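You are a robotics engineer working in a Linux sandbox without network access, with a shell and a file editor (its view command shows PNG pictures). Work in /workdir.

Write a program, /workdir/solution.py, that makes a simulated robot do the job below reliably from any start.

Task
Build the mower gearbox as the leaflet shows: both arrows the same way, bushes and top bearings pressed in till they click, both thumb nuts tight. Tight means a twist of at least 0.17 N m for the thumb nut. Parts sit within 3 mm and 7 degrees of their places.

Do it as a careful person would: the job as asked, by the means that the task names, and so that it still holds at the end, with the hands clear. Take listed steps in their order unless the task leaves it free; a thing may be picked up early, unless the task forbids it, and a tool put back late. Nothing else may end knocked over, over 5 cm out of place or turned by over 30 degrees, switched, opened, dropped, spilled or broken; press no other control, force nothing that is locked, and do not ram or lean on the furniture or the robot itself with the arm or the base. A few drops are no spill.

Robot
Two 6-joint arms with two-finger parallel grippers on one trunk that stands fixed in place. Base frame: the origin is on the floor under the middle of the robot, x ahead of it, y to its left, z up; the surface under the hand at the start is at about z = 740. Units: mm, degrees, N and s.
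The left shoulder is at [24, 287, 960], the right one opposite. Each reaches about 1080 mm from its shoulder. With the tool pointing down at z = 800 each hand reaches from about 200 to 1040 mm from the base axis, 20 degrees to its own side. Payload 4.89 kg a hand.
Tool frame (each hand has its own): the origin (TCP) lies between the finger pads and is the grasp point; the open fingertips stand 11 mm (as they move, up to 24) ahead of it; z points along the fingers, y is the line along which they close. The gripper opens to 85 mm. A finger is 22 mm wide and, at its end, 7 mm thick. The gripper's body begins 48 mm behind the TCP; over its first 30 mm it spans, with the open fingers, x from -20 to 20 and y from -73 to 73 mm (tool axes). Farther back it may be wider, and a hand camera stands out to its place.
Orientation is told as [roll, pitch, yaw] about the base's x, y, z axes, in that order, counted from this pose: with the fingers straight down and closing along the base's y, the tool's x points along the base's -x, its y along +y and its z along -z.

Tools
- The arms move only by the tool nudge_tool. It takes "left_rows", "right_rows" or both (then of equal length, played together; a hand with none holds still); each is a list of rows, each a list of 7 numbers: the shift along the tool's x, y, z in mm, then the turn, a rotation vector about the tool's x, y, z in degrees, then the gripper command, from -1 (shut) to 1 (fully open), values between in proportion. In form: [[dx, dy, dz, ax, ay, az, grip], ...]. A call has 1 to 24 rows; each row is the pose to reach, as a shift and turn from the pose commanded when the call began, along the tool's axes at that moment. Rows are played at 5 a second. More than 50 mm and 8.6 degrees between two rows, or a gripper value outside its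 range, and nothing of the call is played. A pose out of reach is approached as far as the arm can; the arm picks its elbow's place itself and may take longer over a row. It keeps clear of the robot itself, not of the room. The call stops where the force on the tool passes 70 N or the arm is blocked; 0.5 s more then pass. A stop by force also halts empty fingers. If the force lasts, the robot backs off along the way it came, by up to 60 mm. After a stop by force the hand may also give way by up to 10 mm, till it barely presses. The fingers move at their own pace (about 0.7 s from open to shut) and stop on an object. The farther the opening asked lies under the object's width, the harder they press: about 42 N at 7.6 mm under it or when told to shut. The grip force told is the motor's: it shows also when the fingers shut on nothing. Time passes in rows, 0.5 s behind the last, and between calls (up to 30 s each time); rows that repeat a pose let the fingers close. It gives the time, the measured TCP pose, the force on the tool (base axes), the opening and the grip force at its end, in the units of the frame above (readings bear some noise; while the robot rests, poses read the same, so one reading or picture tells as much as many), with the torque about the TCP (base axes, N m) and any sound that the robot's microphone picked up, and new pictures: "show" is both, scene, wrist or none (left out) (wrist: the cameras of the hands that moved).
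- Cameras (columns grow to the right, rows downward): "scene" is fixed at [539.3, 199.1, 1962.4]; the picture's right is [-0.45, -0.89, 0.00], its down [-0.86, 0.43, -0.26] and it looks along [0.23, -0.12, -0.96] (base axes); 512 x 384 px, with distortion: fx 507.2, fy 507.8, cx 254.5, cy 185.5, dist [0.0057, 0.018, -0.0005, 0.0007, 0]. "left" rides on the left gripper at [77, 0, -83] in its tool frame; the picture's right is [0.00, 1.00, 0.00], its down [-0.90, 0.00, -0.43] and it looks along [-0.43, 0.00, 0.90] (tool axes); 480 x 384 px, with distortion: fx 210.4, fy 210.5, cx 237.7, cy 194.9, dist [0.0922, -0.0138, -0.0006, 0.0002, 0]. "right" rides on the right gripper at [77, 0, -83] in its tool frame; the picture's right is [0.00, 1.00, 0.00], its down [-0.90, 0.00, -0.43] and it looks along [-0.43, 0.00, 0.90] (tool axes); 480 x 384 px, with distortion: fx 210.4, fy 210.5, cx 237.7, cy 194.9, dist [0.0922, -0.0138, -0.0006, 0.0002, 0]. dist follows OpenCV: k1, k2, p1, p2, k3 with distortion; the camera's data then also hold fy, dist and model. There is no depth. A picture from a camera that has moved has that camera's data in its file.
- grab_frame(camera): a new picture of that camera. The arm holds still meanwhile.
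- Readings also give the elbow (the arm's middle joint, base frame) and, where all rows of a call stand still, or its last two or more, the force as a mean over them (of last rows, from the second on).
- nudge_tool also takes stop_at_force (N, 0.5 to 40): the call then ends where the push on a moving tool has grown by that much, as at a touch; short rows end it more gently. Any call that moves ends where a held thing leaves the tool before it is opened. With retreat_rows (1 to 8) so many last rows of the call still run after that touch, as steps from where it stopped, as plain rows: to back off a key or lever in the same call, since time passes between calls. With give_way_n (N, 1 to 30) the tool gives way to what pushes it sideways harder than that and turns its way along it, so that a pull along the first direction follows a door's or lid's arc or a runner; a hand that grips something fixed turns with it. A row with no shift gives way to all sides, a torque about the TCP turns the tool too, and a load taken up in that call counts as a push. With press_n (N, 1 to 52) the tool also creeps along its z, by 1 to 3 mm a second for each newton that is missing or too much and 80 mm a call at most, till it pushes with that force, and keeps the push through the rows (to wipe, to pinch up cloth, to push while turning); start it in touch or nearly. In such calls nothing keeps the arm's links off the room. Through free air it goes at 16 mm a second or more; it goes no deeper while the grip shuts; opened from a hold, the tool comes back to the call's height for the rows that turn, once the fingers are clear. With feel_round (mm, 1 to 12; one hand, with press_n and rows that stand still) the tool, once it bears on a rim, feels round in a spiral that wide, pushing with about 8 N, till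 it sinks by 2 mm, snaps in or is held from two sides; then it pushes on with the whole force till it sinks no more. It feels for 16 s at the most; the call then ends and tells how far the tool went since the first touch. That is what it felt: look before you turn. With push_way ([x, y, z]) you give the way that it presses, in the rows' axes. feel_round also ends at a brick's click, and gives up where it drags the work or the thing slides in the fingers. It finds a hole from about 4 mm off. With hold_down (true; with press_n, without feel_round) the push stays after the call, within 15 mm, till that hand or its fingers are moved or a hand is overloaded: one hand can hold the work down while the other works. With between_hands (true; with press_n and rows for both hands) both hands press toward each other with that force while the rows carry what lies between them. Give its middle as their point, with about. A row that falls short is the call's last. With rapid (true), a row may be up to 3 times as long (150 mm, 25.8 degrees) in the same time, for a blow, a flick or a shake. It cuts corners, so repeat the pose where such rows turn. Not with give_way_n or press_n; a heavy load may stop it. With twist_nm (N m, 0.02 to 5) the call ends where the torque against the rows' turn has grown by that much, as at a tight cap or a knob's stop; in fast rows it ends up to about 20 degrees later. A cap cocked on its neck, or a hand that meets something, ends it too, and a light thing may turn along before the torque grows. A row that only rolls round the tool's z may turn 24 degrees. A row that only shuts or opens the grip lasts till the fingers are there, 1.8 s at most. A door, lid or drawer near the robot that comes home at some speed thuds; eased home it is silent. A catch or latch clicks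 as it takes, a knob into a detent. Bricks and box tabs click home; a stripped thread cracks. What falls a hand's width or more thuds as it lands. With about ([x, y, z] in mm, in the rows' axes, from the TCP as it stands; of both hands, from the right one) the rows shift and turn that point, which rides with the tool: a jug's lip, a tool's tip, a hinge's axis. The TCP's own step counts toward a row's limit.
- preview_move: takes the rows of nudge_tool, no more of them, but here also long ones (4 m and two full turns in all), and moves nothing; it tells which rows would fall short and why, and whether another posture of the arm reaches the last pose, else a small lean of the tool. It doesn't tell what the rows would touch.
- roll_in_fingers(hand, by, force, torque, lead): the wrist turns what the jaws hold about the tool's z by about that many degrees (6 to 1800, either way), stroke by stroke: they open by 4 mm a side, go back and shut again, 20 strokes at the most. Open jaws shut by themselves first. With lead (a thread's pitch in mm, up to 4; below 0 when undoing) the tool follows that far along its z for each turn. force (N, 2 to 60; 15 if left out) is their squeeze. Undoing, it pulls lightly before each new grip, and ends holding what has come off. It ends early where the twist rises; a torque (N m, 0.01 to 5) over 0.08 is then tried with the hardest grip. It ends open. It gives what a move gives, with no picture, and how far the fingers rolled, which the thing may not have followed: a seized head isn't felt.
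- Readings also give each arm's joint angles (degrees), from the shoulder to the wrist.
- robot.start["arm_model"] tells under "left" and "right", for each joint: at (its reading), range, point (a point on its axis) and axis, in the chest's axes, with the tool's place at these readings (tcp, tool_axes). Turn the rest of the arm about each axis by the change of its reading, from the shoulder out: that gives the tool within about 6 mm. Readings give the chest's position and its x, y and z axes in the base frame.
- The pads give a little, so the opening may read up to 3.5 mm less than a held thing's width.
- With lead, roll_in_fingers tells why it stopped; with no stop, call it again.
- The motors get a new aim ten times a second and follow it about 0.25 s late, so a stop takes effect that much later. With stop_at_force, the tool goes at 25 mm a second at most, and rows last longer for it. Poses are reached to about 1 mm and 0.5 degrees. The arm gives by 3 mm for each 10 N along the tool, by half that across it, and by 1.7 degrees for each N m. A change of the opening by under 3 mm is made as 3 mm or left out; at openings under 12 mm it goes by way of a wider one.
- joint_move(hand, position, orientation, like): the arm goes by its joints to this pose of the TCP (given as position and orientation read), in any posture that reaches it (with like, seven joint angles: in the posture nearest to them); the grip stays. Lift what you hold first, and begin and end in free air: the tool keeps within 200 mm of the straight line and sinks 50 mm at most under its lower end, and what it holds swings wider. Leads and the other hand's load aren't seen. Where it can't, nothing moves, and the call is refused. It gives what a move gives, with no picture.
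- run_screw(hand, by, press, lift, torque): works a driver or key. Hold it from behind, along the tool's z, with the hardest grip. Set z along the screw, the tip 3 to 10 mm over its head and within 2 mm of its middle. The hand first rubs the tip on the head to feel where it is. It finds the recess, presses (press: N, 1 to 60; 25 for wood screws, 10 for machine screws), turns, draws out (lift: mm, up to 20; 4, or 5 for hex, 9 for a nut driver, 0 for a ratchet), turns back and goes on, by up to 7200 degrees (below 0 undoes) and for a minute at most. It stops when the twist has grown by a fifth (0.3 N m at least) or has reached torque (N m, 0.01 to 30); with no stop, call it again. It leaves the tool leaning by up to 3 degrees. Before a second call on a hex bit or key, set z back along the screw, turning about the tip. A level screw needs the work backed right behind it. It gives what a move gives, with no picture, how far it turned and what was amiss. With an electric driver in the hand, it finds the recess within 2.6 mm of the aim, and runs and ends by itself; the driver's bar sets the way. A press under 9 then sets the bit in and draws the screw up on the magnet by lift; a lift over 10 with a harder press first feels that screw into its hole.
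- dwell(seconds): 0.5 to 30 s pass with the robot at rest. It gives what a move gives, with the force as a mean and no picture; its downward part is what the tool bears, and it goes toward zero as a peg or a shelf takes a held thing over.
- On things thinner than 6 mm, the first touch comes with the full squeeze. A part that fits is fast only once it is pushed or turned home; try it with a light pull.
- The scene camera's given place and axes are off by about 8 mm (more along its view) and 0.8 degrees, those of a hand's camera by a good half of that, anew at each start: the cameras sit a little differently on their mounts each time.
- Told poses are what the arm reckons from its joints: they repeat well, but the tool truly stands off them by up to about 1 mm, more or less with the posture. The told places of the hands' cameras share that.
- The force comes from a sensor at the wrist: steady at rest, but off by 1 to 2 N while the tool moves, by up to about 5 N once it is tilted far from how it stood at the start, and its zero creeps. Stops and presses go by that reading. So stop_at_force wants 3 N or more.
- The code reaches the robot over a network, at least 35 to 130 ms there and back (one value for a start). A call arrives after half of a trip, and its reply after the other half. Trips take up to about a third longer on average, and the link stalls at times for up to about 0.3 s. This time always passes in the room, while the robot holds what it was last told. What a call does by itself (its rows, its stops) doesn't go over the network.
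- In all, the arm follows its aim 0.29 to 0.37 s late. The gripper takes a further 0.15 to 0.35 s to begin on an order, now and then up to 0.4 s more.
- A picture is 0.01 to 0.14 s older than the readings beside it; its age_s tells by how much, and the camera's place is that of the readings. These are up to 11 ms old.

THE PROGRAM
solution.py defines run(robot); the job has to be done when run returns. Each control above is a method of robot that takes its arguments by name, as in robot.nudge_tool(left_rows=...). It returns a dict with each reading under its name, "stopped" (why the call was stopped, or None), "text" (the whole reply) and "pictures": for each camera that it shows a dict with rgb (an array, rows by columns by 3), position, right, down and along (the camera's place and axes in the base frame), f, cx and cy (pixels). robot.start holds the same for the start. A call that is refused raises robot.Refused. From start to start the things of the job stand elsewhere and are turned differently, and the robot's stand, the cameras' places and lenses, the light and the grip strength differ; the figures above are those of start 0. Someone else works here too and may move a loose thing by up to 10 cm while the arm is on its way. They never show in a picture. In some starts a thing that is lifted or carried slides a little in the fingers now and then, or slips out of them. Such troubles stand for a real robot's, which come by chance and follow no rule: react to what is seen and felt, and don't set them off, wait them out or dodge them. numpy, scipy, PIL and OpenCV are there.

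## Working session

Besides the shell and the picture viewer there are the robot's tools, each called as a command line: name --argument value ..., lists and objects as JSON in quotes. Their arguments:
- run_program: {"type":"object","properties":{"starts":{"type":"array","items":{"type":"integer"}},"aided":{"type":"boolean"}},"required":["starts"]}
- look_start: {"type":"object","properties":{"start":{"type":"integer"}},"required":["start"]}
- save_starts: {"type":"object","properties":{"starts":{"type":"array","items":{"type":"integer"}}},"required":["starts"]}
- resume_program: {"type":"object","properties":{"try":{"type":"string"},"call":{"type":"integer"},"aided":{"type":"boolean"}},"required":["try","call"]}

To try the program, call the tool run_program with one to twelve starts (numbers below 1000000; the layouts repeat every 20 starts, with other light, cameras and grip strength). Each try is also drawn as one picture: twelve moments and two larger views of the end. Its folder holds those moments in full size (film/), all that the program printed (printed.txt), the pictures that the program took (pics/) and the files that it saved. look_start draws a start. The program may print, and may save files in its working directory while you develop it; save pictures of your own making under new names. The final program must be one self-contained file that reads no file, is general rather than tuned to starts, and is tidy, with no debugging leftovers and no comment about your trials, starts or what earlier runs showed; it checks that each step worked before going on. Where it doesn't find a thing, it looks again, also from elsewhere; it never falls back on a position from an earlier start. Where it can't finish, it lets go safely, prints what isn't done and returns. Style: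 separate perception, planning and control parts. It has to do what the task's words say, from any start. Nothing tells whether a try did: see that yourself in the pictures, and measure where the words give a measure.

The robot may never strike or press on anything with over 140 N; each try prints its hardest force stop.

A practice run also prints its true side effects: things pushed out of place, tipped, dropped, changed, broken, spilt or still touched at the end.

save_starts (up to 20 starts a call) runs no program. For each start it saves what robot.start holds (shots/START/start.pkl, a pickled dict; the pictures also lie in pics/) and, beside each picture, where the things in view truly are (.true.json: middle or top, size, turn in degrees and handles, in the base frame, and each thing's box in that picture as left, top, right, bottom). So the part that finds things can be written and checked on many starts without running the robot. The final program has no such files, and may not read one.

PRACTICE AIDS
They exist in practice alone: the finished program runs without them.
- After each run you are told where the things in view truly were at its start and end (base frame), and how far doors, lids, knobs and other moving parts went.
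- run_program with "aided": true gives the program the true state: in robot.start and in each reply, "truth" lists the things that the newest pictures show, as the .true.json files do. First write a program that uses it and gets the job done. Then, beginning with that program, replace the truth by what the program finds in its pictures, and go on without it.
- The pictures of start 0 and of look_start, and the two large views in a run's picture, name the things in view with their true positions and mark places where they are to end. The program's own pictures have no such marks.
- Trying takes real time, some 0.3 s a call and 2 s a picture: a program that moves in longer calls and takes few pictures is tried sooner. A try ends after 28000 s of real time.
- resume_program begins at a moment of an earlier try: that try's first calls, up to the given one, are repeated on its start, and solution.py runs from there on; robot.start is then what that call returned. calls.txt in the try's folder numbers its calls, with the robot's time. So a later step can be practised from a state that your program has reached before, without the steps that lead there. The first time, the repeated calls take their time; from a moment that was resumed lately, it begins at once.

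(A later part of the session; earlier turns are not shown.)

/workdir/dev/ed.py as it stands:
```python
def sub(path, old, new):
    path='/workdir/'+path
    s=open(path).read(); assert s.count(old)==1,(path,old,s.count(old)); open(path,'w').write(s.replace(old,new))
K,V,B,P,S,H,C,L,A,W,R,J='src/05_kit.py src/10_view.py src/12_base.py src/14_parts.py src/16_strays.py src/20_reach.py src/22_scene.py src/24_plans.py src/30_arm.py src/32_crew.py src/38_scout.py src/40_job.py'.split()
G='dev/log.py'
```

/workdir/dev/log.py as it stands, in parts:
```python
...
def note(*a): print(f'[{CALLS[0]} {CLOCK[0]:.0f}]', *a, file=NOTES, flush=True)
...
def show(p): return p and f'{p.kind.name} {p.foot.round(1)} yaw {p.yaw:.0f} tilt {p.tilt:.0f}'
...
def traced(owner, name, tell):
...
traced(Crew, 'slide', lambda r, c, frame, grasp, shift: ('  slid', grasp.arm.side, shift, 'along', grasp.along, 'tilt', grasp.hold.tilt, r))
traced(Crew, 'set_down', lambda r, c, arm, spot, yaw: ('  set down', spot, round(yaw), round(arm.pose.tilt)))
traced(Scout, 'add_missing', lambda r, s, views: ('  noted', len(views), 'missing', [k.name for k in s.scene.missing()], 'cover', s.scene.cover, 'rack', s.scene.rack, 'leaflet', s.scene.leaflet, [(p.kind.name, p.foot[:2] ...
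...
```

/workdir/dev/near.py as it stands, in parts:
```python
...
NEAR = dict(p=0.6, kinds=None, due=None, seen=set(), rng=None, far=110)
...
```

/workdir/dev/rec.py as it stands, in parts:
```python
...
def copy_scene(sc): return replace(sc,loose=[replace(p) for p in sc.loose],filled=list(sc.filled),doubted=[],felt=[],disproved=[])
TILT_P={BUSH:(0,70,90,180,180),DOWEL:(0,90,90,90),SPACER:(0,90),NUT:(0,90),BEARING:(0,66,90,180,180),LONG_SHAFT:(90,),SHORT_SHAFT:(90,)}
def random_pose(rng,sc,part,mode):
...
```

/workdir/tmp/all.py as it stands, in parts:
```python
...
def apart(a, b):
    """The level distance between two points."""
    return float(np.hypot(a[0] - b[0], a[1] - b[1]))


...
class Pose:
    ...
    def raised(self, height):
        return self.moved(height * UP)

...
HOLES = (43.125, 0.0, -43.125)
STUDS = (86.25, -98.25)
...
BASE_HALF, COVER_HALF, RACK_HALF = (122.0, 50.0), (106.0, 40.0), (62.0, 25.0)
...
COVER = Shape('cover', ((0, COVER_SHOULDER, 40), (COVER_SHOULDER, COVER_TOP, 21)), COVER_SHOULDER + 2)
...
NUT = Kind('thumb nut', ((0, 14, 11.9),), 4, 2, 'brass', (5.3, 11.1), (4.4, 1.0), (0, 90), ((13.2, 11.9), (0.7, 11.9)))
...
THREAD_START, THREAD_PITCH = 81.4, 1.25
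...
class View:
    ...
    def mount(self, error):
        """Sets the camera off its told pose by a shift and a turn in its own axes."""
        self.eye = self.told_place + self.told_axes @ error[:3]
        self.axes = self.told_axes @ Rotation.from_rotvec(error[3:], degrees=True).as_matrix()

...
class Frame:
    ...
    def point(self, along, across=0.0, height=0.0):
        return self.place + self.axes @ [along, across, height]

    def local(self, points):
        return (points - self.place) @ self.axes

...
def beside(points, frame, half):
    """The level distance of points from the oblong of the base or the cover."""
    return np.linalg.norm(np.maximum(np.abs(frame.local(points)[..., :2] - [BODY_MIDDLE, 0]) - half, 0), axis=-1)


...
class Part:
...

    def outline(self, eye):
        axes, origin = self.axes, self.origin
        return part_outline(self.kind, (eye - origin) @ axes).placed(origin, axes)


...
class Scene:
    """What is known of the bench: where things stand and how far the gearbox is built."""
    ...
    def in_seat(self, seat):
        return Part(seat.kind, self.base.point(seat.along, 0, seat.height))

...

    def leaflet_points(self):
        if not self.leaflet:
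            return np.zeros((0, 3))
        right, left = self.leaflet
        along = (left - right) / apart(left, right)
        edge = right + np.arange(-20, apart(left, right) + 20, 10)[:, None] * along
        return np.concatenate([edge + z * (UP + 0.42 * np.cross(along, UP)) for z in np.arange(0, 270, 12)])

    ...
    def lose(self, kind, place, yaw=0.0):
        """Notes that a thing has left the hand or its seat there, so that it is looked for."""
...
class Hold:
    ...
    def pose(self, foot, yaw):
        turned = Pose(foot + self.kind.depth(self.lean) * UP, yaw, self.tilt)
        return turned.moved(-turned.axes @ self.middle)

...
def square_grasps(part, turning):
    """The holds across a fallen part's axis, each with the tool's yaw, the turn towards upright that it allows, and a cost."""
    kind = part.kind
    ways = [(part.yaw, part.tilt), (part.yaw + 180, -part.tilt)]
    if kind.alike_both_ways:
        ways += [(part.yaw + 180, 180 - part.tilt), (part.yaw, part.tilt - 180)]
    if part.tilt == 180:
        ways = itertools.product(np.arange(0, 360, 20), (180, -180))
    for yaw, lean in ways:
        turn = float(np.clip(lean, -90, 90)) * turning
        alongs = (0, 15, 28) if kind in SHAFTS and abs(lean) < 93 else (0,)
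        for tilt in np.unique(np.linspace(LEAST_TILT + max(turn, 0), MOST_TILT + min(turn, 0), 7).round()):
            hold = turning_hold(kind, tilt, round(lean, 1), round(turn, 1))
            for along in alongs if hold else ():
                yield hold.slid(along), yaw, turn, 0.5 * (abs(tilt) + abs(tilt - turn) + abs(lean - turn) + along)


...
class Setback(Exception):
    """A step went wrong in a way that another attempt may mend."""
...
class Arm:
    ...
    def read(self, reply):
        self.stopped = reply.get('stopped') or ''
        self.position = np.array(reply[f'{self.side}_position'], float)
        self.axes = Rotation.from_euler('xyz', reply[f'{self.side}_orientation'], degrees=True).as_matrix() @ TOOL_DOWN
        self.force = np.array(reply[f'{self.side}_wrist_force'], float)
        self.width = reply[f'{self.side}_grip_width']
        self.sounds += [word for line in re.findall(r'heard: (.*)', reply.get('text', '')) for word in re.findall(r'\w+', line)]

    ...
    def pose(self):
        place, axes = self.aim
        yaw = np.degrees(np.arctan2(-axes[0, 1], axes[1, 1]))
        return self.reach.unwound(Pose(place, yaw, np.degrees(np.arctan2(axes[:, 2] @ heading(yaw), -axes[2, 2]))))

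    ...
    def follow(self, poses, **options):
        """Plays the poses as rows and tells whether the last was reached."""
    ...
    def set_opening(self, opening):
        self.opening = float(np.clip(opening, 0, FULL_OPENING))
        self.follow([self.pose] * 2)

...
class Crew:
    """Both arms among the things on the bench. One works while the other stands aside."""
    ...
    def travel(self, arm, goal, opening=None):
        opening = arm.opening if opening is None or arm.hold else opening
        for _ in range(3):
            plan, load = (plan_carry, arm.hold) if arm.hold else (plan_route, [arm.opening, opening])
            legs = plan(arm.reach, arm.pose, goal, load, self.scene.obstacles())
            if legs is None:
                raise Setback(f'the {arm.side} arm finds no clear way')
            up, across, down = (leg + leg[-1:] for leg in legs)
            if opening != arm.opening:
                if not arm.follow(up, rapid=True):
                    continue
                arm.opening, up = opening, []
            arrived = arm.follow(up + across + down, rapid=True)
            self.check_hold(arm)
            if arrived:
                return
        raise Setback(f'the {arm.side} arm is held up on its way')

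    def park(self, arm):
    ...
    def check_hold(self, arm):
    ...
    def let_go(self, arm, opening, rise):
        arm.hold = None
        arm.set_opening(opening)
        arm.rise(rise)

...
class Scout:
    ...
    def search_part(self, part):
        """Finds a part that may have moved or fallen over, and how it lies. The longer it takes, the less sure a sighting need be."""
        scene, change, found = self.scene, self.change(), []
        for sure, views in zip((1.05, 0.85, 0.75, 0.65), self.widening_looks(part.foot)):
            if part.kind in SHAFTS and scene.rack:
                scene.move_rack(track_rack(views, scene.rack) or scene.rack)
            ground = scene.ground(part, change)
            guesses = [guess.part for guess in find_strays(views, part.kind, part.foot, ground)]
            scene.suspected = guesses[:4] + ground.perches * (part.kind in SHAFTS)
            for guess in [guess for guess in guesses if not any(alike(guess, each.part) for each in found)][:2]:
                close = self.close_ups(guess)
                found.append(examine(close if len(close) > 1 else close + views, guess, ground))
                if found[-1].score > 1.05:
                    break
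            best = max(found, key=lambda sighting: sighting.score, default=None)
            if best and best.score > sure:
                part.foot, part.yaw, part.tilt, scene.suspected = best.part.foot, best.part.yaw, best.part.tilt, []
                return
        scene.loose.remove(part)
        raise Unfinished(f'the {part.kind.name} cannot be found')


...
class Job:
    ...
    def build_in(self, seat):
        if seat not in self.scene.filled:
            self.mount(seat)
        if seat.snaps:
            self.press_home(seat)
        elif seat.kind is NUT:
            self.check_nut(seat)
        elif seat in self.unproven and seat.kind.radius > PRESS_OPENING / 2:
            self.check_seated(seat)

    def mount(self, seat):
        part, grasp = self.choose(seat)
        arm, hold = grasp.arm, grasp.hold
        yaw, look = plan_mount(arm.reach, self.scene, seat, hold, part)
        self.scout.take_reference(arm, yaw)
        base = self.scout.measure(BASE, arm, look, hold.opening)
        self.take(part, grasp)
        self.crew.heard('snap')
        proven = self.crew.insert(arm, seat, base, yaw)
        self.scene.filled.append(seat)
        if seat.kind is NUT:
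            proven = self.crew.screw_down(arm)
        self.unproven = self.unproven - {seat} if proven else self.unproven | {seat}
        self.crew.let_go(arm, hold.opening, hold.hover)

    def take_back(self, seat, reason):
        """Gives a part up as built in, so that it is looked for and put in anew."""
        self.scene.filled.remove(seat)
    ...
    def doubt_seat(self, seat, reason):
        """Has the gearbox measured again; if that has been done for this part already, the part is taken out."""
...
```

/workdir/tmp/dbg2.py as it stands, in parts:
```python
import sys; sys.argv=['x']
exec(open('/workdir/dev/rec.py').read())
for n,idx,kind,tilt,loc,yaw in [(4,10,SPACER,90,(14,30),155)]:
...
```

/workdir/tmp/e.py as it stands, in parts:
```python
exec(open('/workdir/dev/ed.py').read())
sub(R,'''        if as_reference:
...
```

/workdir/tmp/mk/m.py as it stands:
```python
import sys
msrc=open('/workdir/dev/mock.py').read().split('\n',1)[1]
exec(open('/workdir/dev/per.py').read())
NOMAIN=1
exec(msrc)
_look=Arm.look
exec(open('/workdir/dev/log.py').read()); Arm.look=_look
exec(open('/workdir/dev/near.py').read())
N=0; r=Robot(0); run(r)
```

View /workdir/tmp/a.png

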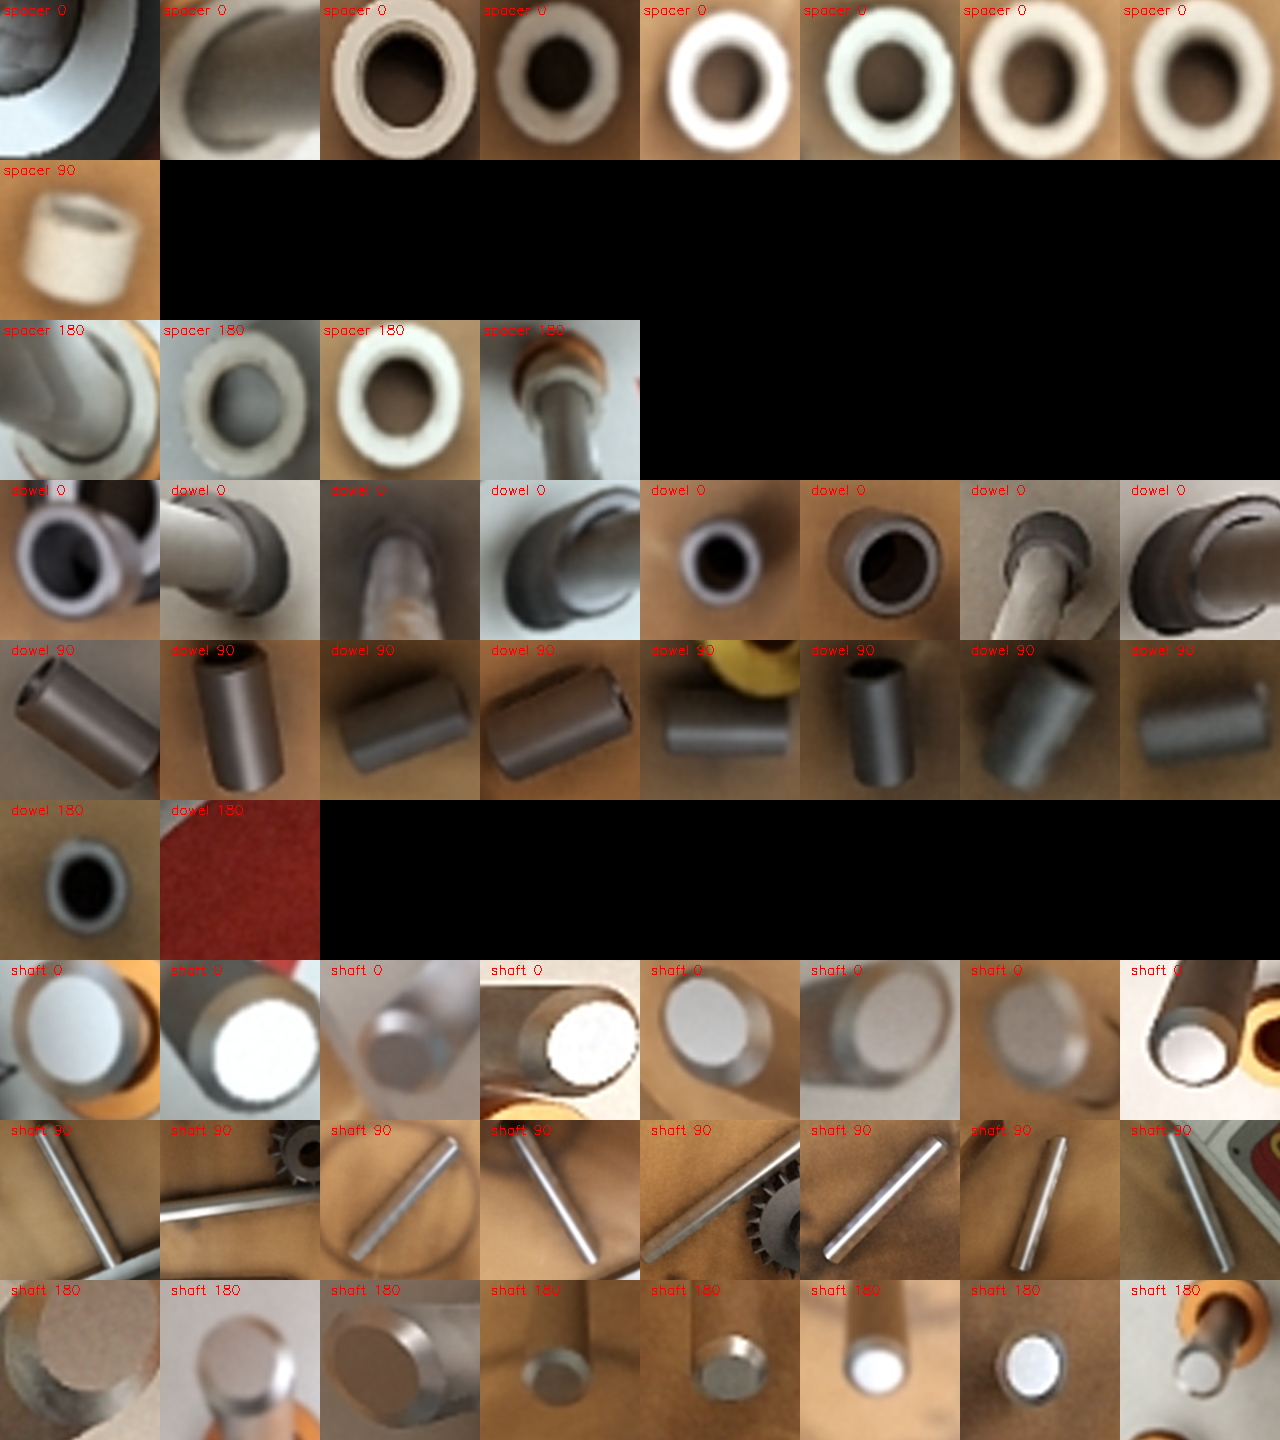

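```bash
cd /workdir; python3 - <<'E'
exec(open('/workdir/dev/ed.py').read())
sub(L, "    if kind.alike_both_ways:\n        ways +=", "    if kind.alike_both_ways and kind is not NUT:\n        ways +=")
sub(R, '''                part.foot, part.yaw, part.tilt, scene.suspected = best.part.foot, best.part.yaw, best.part.tilt, []
''', '''                part.settle_as(best.part)
                scene.suspected = []
''')
sub(P, '''    def outline(self, eye):
        axes, origin = self.axes, self.origin
''', '''    def settle_as(self, seen):
        """Takes over a pose that was seen. A nut's ends look alike, so it is taken to point as it did."""
        reverse = self.kind is NUT and seen.axes[:, 2] @ self.axes[:, 2] < -0.5
        self.foot, self.yaw, self.tilt = seen.foot, seen.yaw + 180 * reverse, 180 - seen.tilt if reverse else seen.tilt

    def outline(self, eye):
        axes, origin = self.axes, self.origin
''')
sub(W, '''            self.check_hold(arm)
            raise Setback(f'the {seat.kind.name} does not go into its place')''', '''            self.check_hold(arm)
            if seat.kind is NUT and height < rest:
                arm.hold = replace(hold, lean=180.0)
                raise Setback('the thumb nut does not catch the thread this way up')
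            raise Setback(f'the {seat.kind.name} does not go into its place')''')
sub(C, '''    def leaflet_points(self):''', '''    def on_thread(self, seat):
        """The loose nut that has dropped onto the thread of this seat's stud, if there is one."""
        seated = self.in_seat(seat).foot
        return next((part for part in self.loose if part.kind is seat.kind is NUT and apart(part.foot, seated) < 4 and part.foot[2] > seated[2] + 3), None)

    def leaflet_points(self):''')
sub(J, '''        if seat not in self.scene.filled:
            self.mount(seat)
''', '''        if nut := self.scene.on_thread(seat):
            self.scene.loose.remove(nut)
            self.scene.filled.append(seat)
            self.unproven.add(seat)
        if seat not in self.scene.filled:
            self.mount(seat)
''')
sub(J, '''            self.crew.let_go(arm, hold.opening, hold.hover)
            raise Setback('a thumb nut needed more turns')''', '''            self.crew.let_go(arm, hold.opening, hold.hover)
            if seat in self.unproven:
                self.doubt_seat(seat, 'does not get tight')
            raise Setback('a thumb nut needed more turns')''')
sub('dev/rec.py', "NUT:(0,90)", "NUT:(180,90)")
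sub(G, "traced(Crew, 'set_down'", "traced(Crew, 'stroke', lambda r, c, arm, start, shift: ('  stroked', arm.side, 'from', start.position, round(start.yaw), start.tilt, 'wanted', shift, 'made', r))\ntraced(Crew, 'set_down'")
E
cat >> dev/near.py <<'E'
# slips on the way down into the seat, and forced strokes
NEAR.update(low=0.0, stroke=0.0, force_stroke=False, lowseen=set(), flip=False)
_insert, _lower = Crew.insert, Crew.lower
def _inserted(self, arm, seat, base, yaw):
    if seat not in NEAR['lowseen'] and NEAR['rng'].random() < (NEAR['low'] * (2 if seat.kind in (NUT, COVER) else 1)):
        NEAR['at'] = NEAR['rng'].uniform(THREAD_START + 1 if seat.kind is NUT else seat.height + 3, seat.entries[0] + 9)
    NEAR['lowseen'].add(seat)
    try: return _insert(self, arm, seat, base, yaw)
    finally: NEAR['at'] = None
Crew.insert = _inserted
def _lowered(self, arm, place, yaw, end, careful):
    if NEAR.get('at'):
        at, NEAR['at'] = NEAR['at'], None
        h = _lower(self, arm, place, yaw, at, careful)
        if h < at + 1:
            arm.set_opening(arm.hold.width + 7); arm.follow([arm.pose.raised(0)] * 2)
            note('FORCED LOW SLIP', arm.hold.kind.name, 'at', h)
            hold = arm.hold; self.scene.lose(hold.kind, arm.held_foot, arm.pose.yaw); self.let_go(arm, hold.opening, 20)
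            raise Setback(f'the {hold.kind.name} has slipped out of the fingers (low)')
        return h
    return _lower(self, arm, place, yaw, end, careful)
Crew.lower = _lowered
_misses = Scene.misses
def _missed(self, part):
    key = (len(self.filled), 'stroke')
    if key not in NEAR['seen'] and NEAR['rng'] is not None and (part.tilt or beside(part.foot, self.base, BASE_HALF) < 25) and min(apart(part.foot, self.base.point(a)) for a in HOLES + STUDS) > 8:
        NEAR['seen'].add(key)
        if NEAR['rng'].random() < NEAR['stroke']: note('FORCED STROKE', show(part), self.base.local(part.foot)); return 2
    return _misses(self, part)
Scene.misses = _missed
E
timeout 500 python3 dev/rec.py near,path 0 3 5 | grep "nut\|FAIL"; cd tmp/mk; sed -i 's/^N=0;/NEAR.update(p=.3,low=.4,stroke=1); Scout.search_part=lambda s,p:None; Scout.search_body=lambda s,p:None; N=0;/' m.py; timeout 300 python3 m.py 2>&1 | tail -30
```

```text
ok   near thumb nut t90 n0 i15 at [819. -75.] loc [-85.  66.] y-102 r23/38* r23 [] 1s
ok   near thumb nut t90 n0 i16 at [880. -60.] loc [-147.   55.] y-33 r23/-7* r23/38* r23 [] 1s
ok   near thumb nut t90 n3 i15 at [855.  51.] loc [ 71. -74.] y-8 l19* l23/38* l23 [] 3s
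ok   near thumb nut t90 n3 i16 at [850. 112.] loc [132. -65.] y-105 l27* l23/38* l23 [] 3s
ok   path thumb nut t180 n5 i15 at [ 688. -128.] loc [ -60. -131.] y79 l23/38* r23/38* r23 [] 1s
ok   near thumb nut t90 n5 i16 at [886. -35.] loc [136. -35.] y161 r23/-7* r23/38* r23 [] 1s
The gearbox is built.
clock 1081.3999999999992 cpu 13
```

```bash
cd /workdir; cp -r src tmp/src_030; wc -l src/*.py dev/near.py dev/log.py; cat dev/b.sh; cat dev/near.py; ls tmp/mk; cat tmp/mk/m.py
```

```text
    64 src/00_head.py
   107 src/05_kit.py
   249 src/10_view.py
   235 src/12_base.py
   262 src/14_parts.py
   198 src/16_strays.py
    73 src/20_reach.py
   260 src/22_scene.py
   324 src/24_plans.py
    99 src/30_arm.py
   232 src/32_crew.py
   148 src/38_scout.py
   311 src/40_job.py
    77 dev/near.py
   117 dev/log.py
  2756 total
#!/bin/bash
# b.sh [dev file or ''] [python line] : solution = src + dev/log.py + file + line
cd /workdir; cat src/*.py dev/log.py $1 > solution.py; echo "$2" >> solution.py; python3 -m py_compile solution.py

# forced slips near the gearbox; a lost part is skipped
NEAR = dict(p=0.6, kinds=None, due=None, seen=set(), rng=None, far=110)
_lift = Crew.lift
def _lifted(self, arm):
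    if NEAR['rng'] is None: NEAR['rng'] = np.random.default_rng(int(abs(self.scene.base.place[0] * 100)))
    rng, key = NEAR['rng'], (len(self.scene.filled), arm.hold.kind.name)
    NEAR['due'] = None
    if key not in NEAR['seen'] and STEP[0] == arm.hold.kind.name and MOUNTING[0] is not None:
        NEAR['seen'].add(key)
        if rng.random() < (NEAR['p'] if NEAR['kinds'] is None else NEAR['kinds'].get(arm.hold.kind.name, 0)): NEAR['due'] = rng.uniform(8, NEAR['far'])
    return _lift(self, arm)
Crew.lift = _lifted
MOUNTING = [None]
_choose = Job.choose
def _chosen(self, seat):
    MOUNTING[0] = None; r = _choose(self, seat); MOUNTING[0] = self.scene.base.point(seat.along); return r
Job.choose = _chosen
_acall = Arm.call
def _slipping(self, control, **kw):
    key = f'{self.side}_rows'
    if NEAR['due'] is None or not self.hold or control != 'nudge_tool' or 'press_n' in kw or not kw.get('rapid'): return _acall(self, control, **kw)
    rows = kw[key]; place, axes = self.aim
    close = [i for i, r in enumerate(rows) if apart(place + axes @ r[:3], MOUNTING[0]) < NEAR['due']]
    if not close: return _acall(self, control, **kw)
    i, NEAR['due'] = max(close[0] - 1, 0), None
    grip = 2 * (self.hold.width + 7) / 85 - 1
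    rows = [list(r) for r in (rows + rows[-1:] * 3)[:i + 4]][:24]
    for r in rows[i:]: r[6] = grip
    _acall(self, control, **{**kw, key: rows})
    self.aim_where_it_is()
    _acall(self, 'nudge_tool', **{key: [[0, 0, 0, 0, 0, 0, -1]] * 2})
    note('FORCED SLIP', self.hold.kind.name, 'foot', self.held_foot, 'w', self.width, 'local', JOB[0].scene.base.local(self.held_foot))
    self.stopped = 'the held thing left the tool'
Arm.call = _slipping
_att = Job.attempt
def _skipping(self, name, step):
    try: _att(self, name, step)
    except Unfinished as e:
        if name in ('stock-taking', 'base', 'cover') or not hasattr(step, 'args'): raise
        seat = step.args[0]; print('SKIPPED', name, e)
        if seat.kind is BUSH or seat.kind in SHAFTS: raise
        sc = self.scene; sc.loose = [p for p in sc.loose if p not in sc.doubted and not sc.astray(p)]; sc.doubted.clear(); sc.suspected = []
        if not any(p.kind is seat.kind for p in sc.loose) or seat.kind.count > 1: LOST.append(seat.kind)
        if seat not in sc.filled: sc.filled.append(seat)
Job.attempt = _skipping
LOST = []
# slips on the way down into the seat, and forced strokes
NEAR.update(low=0.0, stroke=0.0, force_stroke=False, lowseen=set(), flip=False)
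_insert, _lower = Crew.insert, Crew.lower
def _inserted(self, arm, seat, base, yaw):
    if seat not in NEAR['lowseen'] and NEAR['rng'].random() < (NEAR['low'] * (2 if seat.kind in (NUT, COVER) else 1)):
        NEAR['at'] = NEAR['rng'].uniform(THREAD_START + 1 if seat.kind is NUT else seat.height + 3, seat.entries[0] + 9)
    NEAR['lowseen'].add(seat)
    try: return _insert(self, arm, seat, base, yaw)
    finally: NEAR['at'] = None
Crew.insert = _inserted
def _lowered(self, arm, place, yaw, end, careful):
    if NEAR.get('at'):
        at, NEAR['at'] = NEAR['at'], None
        h = _lower(self, arm, place, yaw, at, careful)
        if h < at + 1:
            arm.set_opening(arm.hold.width + 7); arm.follow([arm.pose.raised(0)] * 2)
            note('FORCED LOW SLIP', arm.hold.kind.name, 'at', h)
            hold = arm.hold; self.scene.lose(hold.kind, arm.held_foot, arm.pose.yaw); self.let_go(arm, hold.opening, 20)
            raise Setback(f'the {hold.kind.name} has slipped out of the fingers (low)')
        return h
    return _lower(self, arm, place, yaw, end, careful)
Crew.lower = _lowered
_misses = Scene.misses
def _missed(self, part):
    key = (len(self.filled), 'stroke')
    if key not in NEAR['seen'] and NEAR['rng'] is not None and (part.tilt or beside(part.foot, self.base, BASE_HALF) < 25) and min(apart(part.foot, self.base.point(a)) for a in HOLES + STUDS) > 8:
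        NEAR['seen'].add(key)
        if NEAR['rng'].random() < NEAR['stroke']: note('FORCED STROKE', show(part), self.base.local(part.foot)); return 2
    return _misses(self, part)
Scene.misses = _missed
log.pkl
m.py
notes.txt
states.pkl
import sys
msrc=open('/workdir/dev/mock.py').read().split('\n',1)[1]
exec(open('/workdir/dev/per.py').read())
NOMAIN=1
exec(msrc)
_look=Arm.look
exec(open('/workdir/dev/log.py').read()); Arm.look=_look
exec(open('/workdir/dev/near.py').read())
NEAR.update(p=.3,low=.4,stroke=1); Scout.search_part=lambda s,p:None; Scout.search_body=lambda s,p:None; N=0; r=Robot(0); run(r)
```

```bash
cd /workdir; cat src/00_head.py src/05_kit.py src/10_view.py
```

```text
"""Builds the mower gearbox of the leaflet with two arms.

The file has five parts: the kit's measures, perception, planning, control and the job itself.
Lengths are in mm, angles in degrees and forces in N, all in the robot's base frame.
"""
import itertools
import re
from dataclasses import dataclass, field, replace
from functools import cached_property, lru_cache, partial

import cv2
import numpy as np
from scipy.ndimage import gaussian_filter1d, maximum_filter
from scipy.optimize import least_squares, linear_sum_assignment
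from scipy.spatial import cKDTree
from scipy.spatial.transform import Rotation

UP = np.array([0.0, 0.0, 1.0])
TOOL_DOWN = np.diag([-1.0, 1.0, -1.0])


def wrap(angle):
    return (angle + 180.0) % 360.0 - 180.0


def attitude(yaw, tilt=0.0):
    """The axes of a thing that is turned by yaw and whose top leans backwards by tilt."""
    (c, s, _), (ct, st, _) = heading(yaw), heading(tilt)
    return np.array([[c * ct, -s, -c * st], [s * ct, c, -s * st], [st, 0, ct]])


def heading(yaw):
    return np.array([np.cos(np.radians(yaw)), np.sin(np.radians(yaw)), 0.0])


def apart(a, b):
    """The level distance between two points."""
    return float(np.hypot(a[0] - b[0], a[1] - b[1]))


@dataclass(frozen=True)
class Pose:
    """A tool pose whose fingers close along a level line.

    At yaw 0 the camera is on the robot's side. A tilt below 0 lifts the camera.
    """
    position: np.ndarray
    yaw: float = 0.0
    tilt: float = 0.0

    @cached_property
    def axes(self):
        return attitude(self.yaw, self.tilt) @ TOOL_DOWN

    def moved(self, shift):
        return replace(self, position=self.position + shift)

    def raised(self, height):
        return self.moved(height * UP)

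    def at_height(self, z):
        return self.raised(z - self.position[2])


# ----------------------------------------------------------------------------------------------
# The kit. The base's and the cover's own frames lie under their middle hole, x along the arrow.
# ----------------------------------------------------------------------------------------------

BENCH_Z, BENCH_FRONT = 740.0, 595.0
HOLES = (43.125, 0.0, -43.125)
STUDS = (86.25, -98.25)
BODY_MIDDLE = -6.0
FLANGE_TOP, DECK_TOP, STUD_TOP = 7.0, 18.0, 87.0
COVER_SHOULDER, COVER_TOP = 44.0, 56.0
BASE_HALF, COVER_HALF, RACK_HALF = (122.0, 50.0), (106.0, 40.0), (62.0, 25.0)
RACK_FLOOR, RACK_TOP, RACK_HOLES = 6.0, 28.0, (40.0, 0.0, -40.0)


@dataclass(frozen=True, eq=False)
class Shape:
    """A thing that the fingers can take. Heights count from its foot as it stands upright."""
    name: str
    tiers: tuple          # its cross-section, from below: bottom, top, radius
    grip_height: float    # where the fingertips end when they hold it by its top tier

    @property
    def height(self):
        return self.tiers[-1][1]

    @property
    def radius(self):
        return max(radius for _, _, radius in self.tiers)

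    def depth(self, tilt):
        """How far its middle lies over its lowest point when it is so tilted."""
        cos, sin, _ = heading(tilt)
        return max(radius * abs(sin) + (self.height / 2 - z) * cos for bottom, top, radius in self.tiers for z in (bottom, top))

    def top(self, tilt):
        return self.depth(tilt) + self.depth(tilt + 180)


@dataclass(frozen=True, eq=False)
class Kind(Shape):
    """A kind of round part."""
    count: int
    metal: str
    face: tuple           # the inner and outer radius of its top face
    bore: tuple           # the bore's radius, and how far under the top it begins
    rests: tuple          # the tilts at which it can lie still
    rims: tuple           # circular edges seen from above: height, radius
    lower_rims: tuple = ()
    cores: tuple = ()     # what is solid of its toothed or grooved tiers: bottom, top, radius

    @property
    def walls(self):
        """The tiers that are smooth cylinders."""
        return tuple(tier for tier in self.tiers if not any(tier[0] <= core[0] < tier[1] for core in self.cores))

    @property
    def alike_both_ways(self):
        return len(self.tiers) == 1


BASE = Shape('base', ((0, FLANGE_TOP, 50), (FLANGE_TOP, DECK_TOP, 40)), FLANGE_TOP + 2.5)
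COVER = Shape('cover', ((0, COVER_SHOULDER, 40), (COVER_SHOULDER, COVER_TOP, 21)), COVER_SHOULDER + 2)
BUSH = Kind('bush', ((0, 10, 7.5), (10, 18, 11)), 10.5, 3, 'bronze', (6.7, 10.6), (5.4, 1.2), (0, 70, 90, 180),
            ((17.5, 11), (10, 11), (0.5, 7.5)))
DOWEL = Kind('dowel', ((0, 22, 6),), 13, 2, 'steel', (3.9, 5.4), (3.9, 0), (0, 90), ((21.1, 5.9), (0.7, 5.9)))
SPACER = Kind('spacer', ((0, 12, 9),), 4, 1, 'steel', (5.0, 9.0), (5.2, 0.5), (0, 90), ((12, 8.95), (0.8, 8.95)))
LARGE_GEAR = Kind('large gear', ((0, 9.7, 30), (9.7, 23, 11.1)), 13, 1, 'steel', (5.8, 10.2), (5.3, 0.5), (0, 90, 145, 180),
                  ((22.2, 11.2), (9.7, 24.5)), ((0, 24.5),), ((0, 9.7, 24.5),))
DOUBLE_GEAR = Kind('double gear', ((0, 12, 17), (12, 21.6, 30), (21.6, 32, 11.1)), 23.5, 1, 'brass', (5.5, 10.1), (5.35, 0.5),
                   (0, 43, 90, 151, 180), ((31.2, 11.2), (21.6, 24.6)), ((12, 24.6), (0, 11)), ((12, 21.6, 24.6), (0, 12, 11)))
SMALL_GEAR = Kind('small gear', ((0, 10, 17), (10, 20, 11.1)), 11.5, 1, 'steel', (5.5, 10.5), (5.4, 0.4), (0, 90, 120, 180),
                  ((19.3, 11.1),), ((0, 11),), ((0, 10, 11),))
NUT = Kind('thumb nut', ((0, 14, 11.9),), 4, 2, 'brass', (5.3, 11.1), (4.4, 1.0), (0, 90), ((13.2, 11.9), (0.7, 11.9)))
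BEARING = Kind('top bearing', ((0, 8, 9), (8, 16, 12.4)), 8.5, 3, 'steel', (5.6, 9.1), (5.5, 0), (0, 66, 90, 180),
               ((16, 9.3), (14.5, 12.5), (8, 12.5), (0.5, 9)))
PULLEY = Kind('pulley', ((0, 14, 25), (14, 23, 11)), 15.5, 1, 'steel', (5.2, 11.0), (5.2, 0), (0, 90, 147, 180),
              ((23, 11), (14, 11), (14, 25), (2, 25)), (), ((12.5, 14, 25), (0, 2, 25), (2, 12.5, 19)))
SHORT_SHAFT = Kind('short shaft', ((0, 74, 5),), 56, 2, 'steel', (3.3, 4.9), (), (0, 58, 68, 90), ((74, 3.9), (1.1, 5)))
LONG_SHAFT = Kind('long shaft', ((0, 94, 5),), 76, 1, 'steel', (3.3, 4.9), (), (0, 58, 72, 90), ((94, 3.9), (1.1, 5)))
SHAFTS = (LONG_SHAFT, SHORT_SHAFT)
RINGS = (BUSH, DOWEL, SPACER, LARGE_GEAR, DOUBLE_GEAR, SMALL_GEAR, NUT, BEARING, PULLEY)


@dataclass(frozen=True, eq=False)
class Seat:
    """Where a part belongs, along the base. Heights are those of its foot over the bench."""
    kind: Shape
    along: float
    height: float
    entries: tuple        # where it meets a hole or a pin on its way down
    teeth: float = 0.0    # where its teeth meet those of its neighbour
    snaps: bool = False


BUSH_SEATS = [Seat(BUSH, along, 8, (DECK_TOP,), snaps=True) for along in HOLES]
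DOWEL_SEATS = [Seat(DOWEL, along, 7, (STUD_TOP, DECK_TOP)) for along in STUDS]
SHAFT_SEATS = [Seat(kind, along, 7, (26,)) for kind, along in zip((LONG_SHAFT, SHORT_SHAFT, SHORT_SHAFT), HOLES)]
GEAR_SEATS = [Seat(SPACER, HOLES[0], 26, (101,)), Seat(LARGE_GEAR, HOLES[2], 26, (81,)),
              Seat(DOUBLE_GEAR, HOLES[1], 26, (81,), teeth=35.7), Seat(SMALL_GEAR, HOLES[0], 38, (101,), teeth=47.7)]
COVER_SEAT = Seat(COVER, BODY_MIDDLE, DECK_TOP, (101, STUD_TOP, 29))
NUT_SEATS = [Seat(NUT, along, 74, (STUD_TOP,)) for along in STUDS]
BEARING_SEATS = [Seat(BEARING, along, 66, (top, 74), snaps=True) for along, top in zip(HOLES, (101, 81, 81))]
PULLEY_SEAT = Seat(PULLEY, HOLES[0], 82, (101,))
SEATS = BUSH_SEATS + DOWEL_SEATS + SHAFT_SEATS + GEAR_SEATS + NUT_SEATS + BEARING_SEATS + [PULLEY_SEAT]
THREAD_START, THREAD_PITCH = 81.4, 1.25


# ----------------------------------------------------------------------------------------------
# Perception: pictures and outlines
# ----------------------------------------------------------------------------------------------

def fingertip_lead(opening):
    """How far the fingertips stand ahead of the TCP."""
    return float(np.interp(opening, [0, 12, 21, 32, 42.5, 53, 64, 75, 85], [24.1, 24.4, 24.3, 23.7, 22.5, 20.7, 18.1, 14.9, 11.0]))


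def hand_boxes(opening):
    """The hand as boxes (x, y and z spans in the tool frame); the last three lie behind the camera."""
    tip, gap = fingertip_lead(opening), opening / 2
    finger = [((-11, 11), (gap, gap + 7.5), (tip - 7, tip)),
              ((-11, 11), (gap, gap + 13.5), (tip - 38, tip - 7)),
              ((-19, 19), (gap, gap + 32), (tip - 56, tip - 38)),
              ((-20, 20), (14, max(gap + 32, 66)), (-90, tip - 56))]
    mirrored = [(x, (-y[1], -y[0]), z) for x, y, z in finger]
    return finger + mirrored + [((-20, 20), (-26, 26), (-100, -48)), ((60, 98), (-14, 14), (-118, -76)),
                                ((-58, -28), (-20, 20), (-118, -78)), ((-40, 40), (-40, 40), (-200, -98))]


class Camera:
    """A hand camera with what has been learnt about it: its true mount and its colour cast."""

    def __init__(self):
        self.error = np.zeros(6)
        self.wood = np.zeros(2)
        self.told_mounts = []

    def told_mount(self):
        places, axes = zip(*self.told_mounts)
        return np.mean(places, 0), Rotation.from_matrix(np.array(axes)).mean().as_matrix()


class View:
    """One picture of a hand camera, with the pose of the tool that carried it."""

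    def __init__(self, picture, camera, tool_place, tool_axes, opening):
        self.camera, self.opening = camera, opening
        self.rgb = np.asarray(picture['rgb'])
        self.told_place = np.array(picture['position'], float)
        self.told_axes = Rotation.from_matrix(np.array([picture['right'], picture['down'], picture['along']]).T).as_matrix()
        self.focus = np.array([picture['f'], picture.get('fy', picture['f'])])
        self.centre = np.array([picture['cx'], picture['cy']])
        self.lens = np.array(picture.get('dist', np.zeros(5)), float)
        camera.told_mounts.append((tool_axes.T @ (self.told_place - tool_place), tool_axes.T @ self.told_axes))
        place, axes = camera.told_mount()
        self.tool_axes = self.told_axes @ axes.T
        self.tool_place = self.told_place - self.tool_axes @ place
        self.mount(camera.error)

    def mount(self, error):
        """Sets the camera off its told pose by a shift and a turn in its own axes."""
        self.eye = self.told_place + self.told_axes @ error[:3]
        self.axes = self.told_axes @ Rotation.from_rotvec(error[3:], degrees=True).as_matrix()

    def project(self, points):
        local = (points - self.eye) @ self.axes
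        depth = np.maximum(local[..., 2], 1.0)
        x, y = np.clip(local[..., 0] / depth, -1.6, 1.6), np.clip(local[..., 1] / depth, -1.6, 1.6)
        k1, k2, p1, p2, k3 = self.lens
        r = x * x + y * y
        gain = 1 + r * (k1 + r * (k2 + r * k3)) + 2 * (p1 * y + p2 * x)
        return np.stack([x * gain + p2 * r, y * gain + p1 * r], -1) * self.focus + self.centre

    def on_level(self, pixels, z):
        """Where the rays through these pixels meet the level z."""
        matrix = np.array([[self.focus[0], 0, self.centre[0]], [0, self.focus[1], self.centre[1]], [0, 0, 1]])
        flat = cv2.undistortPoints(np.asarray(pixels, float).reshape(-1, 1, 2), matrix, self.lens)[:, 0]
        rays = np.c_[flat, np.ones(len(flat))] @ self.axes.T
        return self.eye + rays * ((z - self.eye[2]) / np.minimum(rays[:, 2], -1e-3))[:, None]

    @staticmethod
    def sample(image, pixels, method=cv2.INTER_LINEAR):
        flat = pixels.reshape(-1, 2).astype(np.float32)
        width = min(len(flat) + 1, 4096)
        grid = np.concatenate([flat, np.zeros((width - len(flat) % width, 2), np.float32)]).reshape(-1, width, 2)
        values = cv2.remap(image, grid, None, method).reshape(-1, *image.shape[2:])
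        return values[:len(flat)].reshape(*pixels.shape[:-1], *image.shape[2:])

    def tones(self):
        """The picture on a scale where equal steps are about equally visible."""
        return np.log(self.rgb.astype(np.float32) + 25)

    @cached_property
    def smooth(self):
        return cv2.GaussianBlur(self.rgb, (0, 0), 0.7)

    def hues(self, pixels):
        """How much redder and how much bluer than the bench's wood the picture is at these pixels."""
        logs = np.log(self.sample(self.smooth, pixels).astype(np.float32) + 6)
        return logs[..., ::2] - logs[..., 1:2] - self.camera.wood

    @cached_property
    def mask(self):
        """255 where the picture shows neither the hand nor its own border."""
        mask = np.zeros(self.rgb.shape[:2], np.uint8)
        mask[5:-3, 3:-3] = 255
        for box in hand_boxes(self.opening)[:-3]:
            corners = np.array(list(itertools.product(*box))) @ self.tool_axes.T + self.tool_place
            cv2.fillConvexPoly(mask, cv2.convexHull(np.round(self.project(corners)).astype(np.int32)), 0)
        return cv2.erode(mask, np.ones((3, 3), np.uint8))

    def clear(self, pixels):
        return self.sample(self.mask, pixels) > 230

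    def sees(self, points):
        return self.clear(self.project(points))


@lru_cache(maxsize=46)
def picture_edges(view, blur):
    """A picture's edge field, in thousandths to save memory."""
    return (1000 * edge_field(view.tones(), blur) * (view.mask > 0)[..., None]).astype(np.int16)


def edge_field(tones, blur):
    """Per pixel, the way towards the brighter side and the doubled angle across any edge of colour."""
    smooth = cv2.GaussianBlur(tones, (0, 0), blur)
    gx, gy = (cv2.Scharr(smooth, -1, *order) / 32 for order in ((1, 0), (0, 1)))
    faint = (0.03 / np.hypot(blur, 0.7)) ** 2
    xx, xy, yy = (gx * gx).mean(2), (gx * gy).mean(2), (gy * gy).mean(2)
    gx, gy = gx.mean(2), gy.mean(2)
    size, energy = np.sqrt(gx * gx + gy * gy + faint), xx + yy + faint
    return np.dstack([gx / size, gy / size, (xx - yy) / energy, 2 * xy / energy]).astype(np.float32)


@dataclass
class Outline:
    """Points on a thing's edges with their tangents.

    Sign 1 means that the tangent's right side is the brighter one, -1 the darker one, 0 either.
    """
    points: np.ndarray
    tangents: np.ndarray
    signs: np.ndarray

    @staticmethod
    def circle(centre, radius, sign=0, count=28):
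        angles = (np.arange(count) + 0.5) * 2 * np.pi / count
        out = np.c_[np.cos(angles), np.sin(angles), 0 * angles]
        return Outline(np.array(centre) + radius * out, np.cross(UP, out), np.full(count, sign))

    @staticmethod
    def line(start, end, sign=0, spacing=4.0):
        start, way = np.array(start, float), np.subtract(end, start)
        count = max(1, round(np.linalg.norm(way) / spacing))
        steps = (np.arange(count)[:, None] + 0.5) / count
        return Outline(start + steps * way, np.tile(way / np.linalg.norm(way), (count, 1)), np.full(count, sign))

    @staticmethod
    def polygon(corners, z, sign=0, spacing=4.0):
        return Outline.join([Outline.line((*a, z), (*b, z), sign, spacing) for a, b in zip(corners, corners[1:] + corners[:1])])

    @staticmethod
    def join(outlines):
        return Outline(*(np.concatenate([getattr(o, name) for o in outlines]) for name in ('points', 'tangents', 'signs')))

    def only(self, chosen):
        return Outline(self.points[chosen], self.tangents[chosen], self.signs[chosen])

    def placed(self, place, axes=np.eye(3)):
        return Outline(self.points @ axes.T + place, self.tangents @ axes.T, self.signs)

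    def in_picture(self, view):
        """The outline's pixels, and their unit normals towards the tangents' right side."""
        pixels = view.project(self.points)
        along = view.project(self.points + 0.1 * self.tangents) - pixels
        return pixels, np.c_[-along[:, 1], along[:, 0]] / np.maximum(np.linalg.norm(along, axis=1, keepdims=True), 1e-9)


def match(view, outline, shifts, blur):
    """For each shift of the outline, the sum of its points' agreement with the picture's edges (each up to 1)."""
    _, normals = outline.in_picture(view)
    nx, ny = normals.T
    either = outline.signs == 0
    weights = np.c_[nx * outline.signs, ny * outline.signs, (nx * nx - ny * ny) * either, 2 * nx * ny * either]
    pixels = view.project(outline.points + np.asarray(shifts)[:, None])
    return view.sample(picture_edges(view, blur), pixels).reshape(len(pixels), -1) @ weights.ravel() / 1000


def level_grid(half, step):
    """Level shifts that fill a square."""
    line = np.arange(-round(half / step), round(half / step) + 1) * step
    return np.stack(np.broadcast_arrays(line[:, None], line[None], 0.0), -1).reshape(-1, 3)


def trace(view, outline, reach):
    """Finds the picture's edges next to an outline: their pixels, their normals and which were found."""
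    pixels, normals = outline.in_picture(view)
    steps = np.arange(-reach - 1.75, reach + 1.8, 0.25)
    profile = view.sample(view.rgb.astype(np.float32), pixels[:, None] + steps[:, None] * normals[:, None], cv2.INTER_CUBIC)
    slope = 4 * gaussian_filter1d(profile, 2.0, axis=1, order=1, mode='nearest')[:, 6:-6]
    signs = outline.signs[:, None]
    strength = np.where(signs == 0, np.sqrt((slope ** 2).mean(2)), slope.mean(2) * signs)
    peaks = (strength[:, 1:-1] >= strength[:, :-2]) & (strength[:, 1:-1] >= strength[:, 2:])
    best = (peaks * strength[:, 1:-1] * np.exp(-0.5 * (steps[7:-7] / reach) ** 2)).argmax(1)
    rows = np.arange(len(best))
    before, top, after = (strength[rows, best + k] for k in range(3))
    offset = steps[7:-7][best] + 0.125 * (before - after) / np.minimum(before - 2 * top + after, -1e-6)
    found = peaks[rows, best] & (top > 3.5) & view.clear(pixels)
    return pixels + np.where(found, offset, 0)[:, None] * normals, normals, found


@dataclass
class Fit:
    values: np.ndarray
    share: float
    count: int
    doubt: np.ndarray


def fit_outline(views, outline_for, pose_of, start, slack, reaches=(2.0, 1.25)):
    """Moves an outline onto the edges of pictures.

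    outline_for(view, values) gives the thing's visible outline in its own frame, pose_of(values) its place
    and axes, and slack how far each value may be off its start. The fit tells which share of the outline lies on edges.
    """
    start = values = np.array(start, float)
    for reach in reaches:
        traced, visible = [], 0
        for view in views:
            outline = outline_for(view, values)
            placed = outline.placed(*pose_of(values))
            pixels, normals, found = trace(view, placed, reach)
            traced.append((view, outline.points[found], pixels[found], normals[found]))
            visible += view.sees(placed.points).sum()

        def misses(trial):
            place, axes = pose_of(trial)
            off = [((view.project(points @ axes.T + place) - pixels) * normals).sum(1) for view, points, pixels, normals in traced]
            return np.concatenate(off + [0.3 * (trial - start) / slack])

        result = least_squares(misses, values, loss=soft_loss(len(start)), f_scale=0.3 * reach, x_scale='jac', max_nfev=15)
        values = result.x
    hits = int((np.abs(result.fun[:-len(start)]) < 0.6).sum())
    doubt = 0.3 * np.sqrt(np.diag(np.linalg.pinv(result.jac.T @ result.jac)))
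    return Fit(values, hits / max(visible, 1), hits, doubt)


def soft_loss(plain):
    """A loss that shrugs off stray edges, but is a plain square for the last terms."""
    def loss(squares):
        rho = np.array([np.log1p(squares), 1 / (1 + squares), np.zeros_like(squares)])
        rho[0, -plain:], rho[1, -plain:] = squares[-plain:], 1
        return rho
    return loss
```

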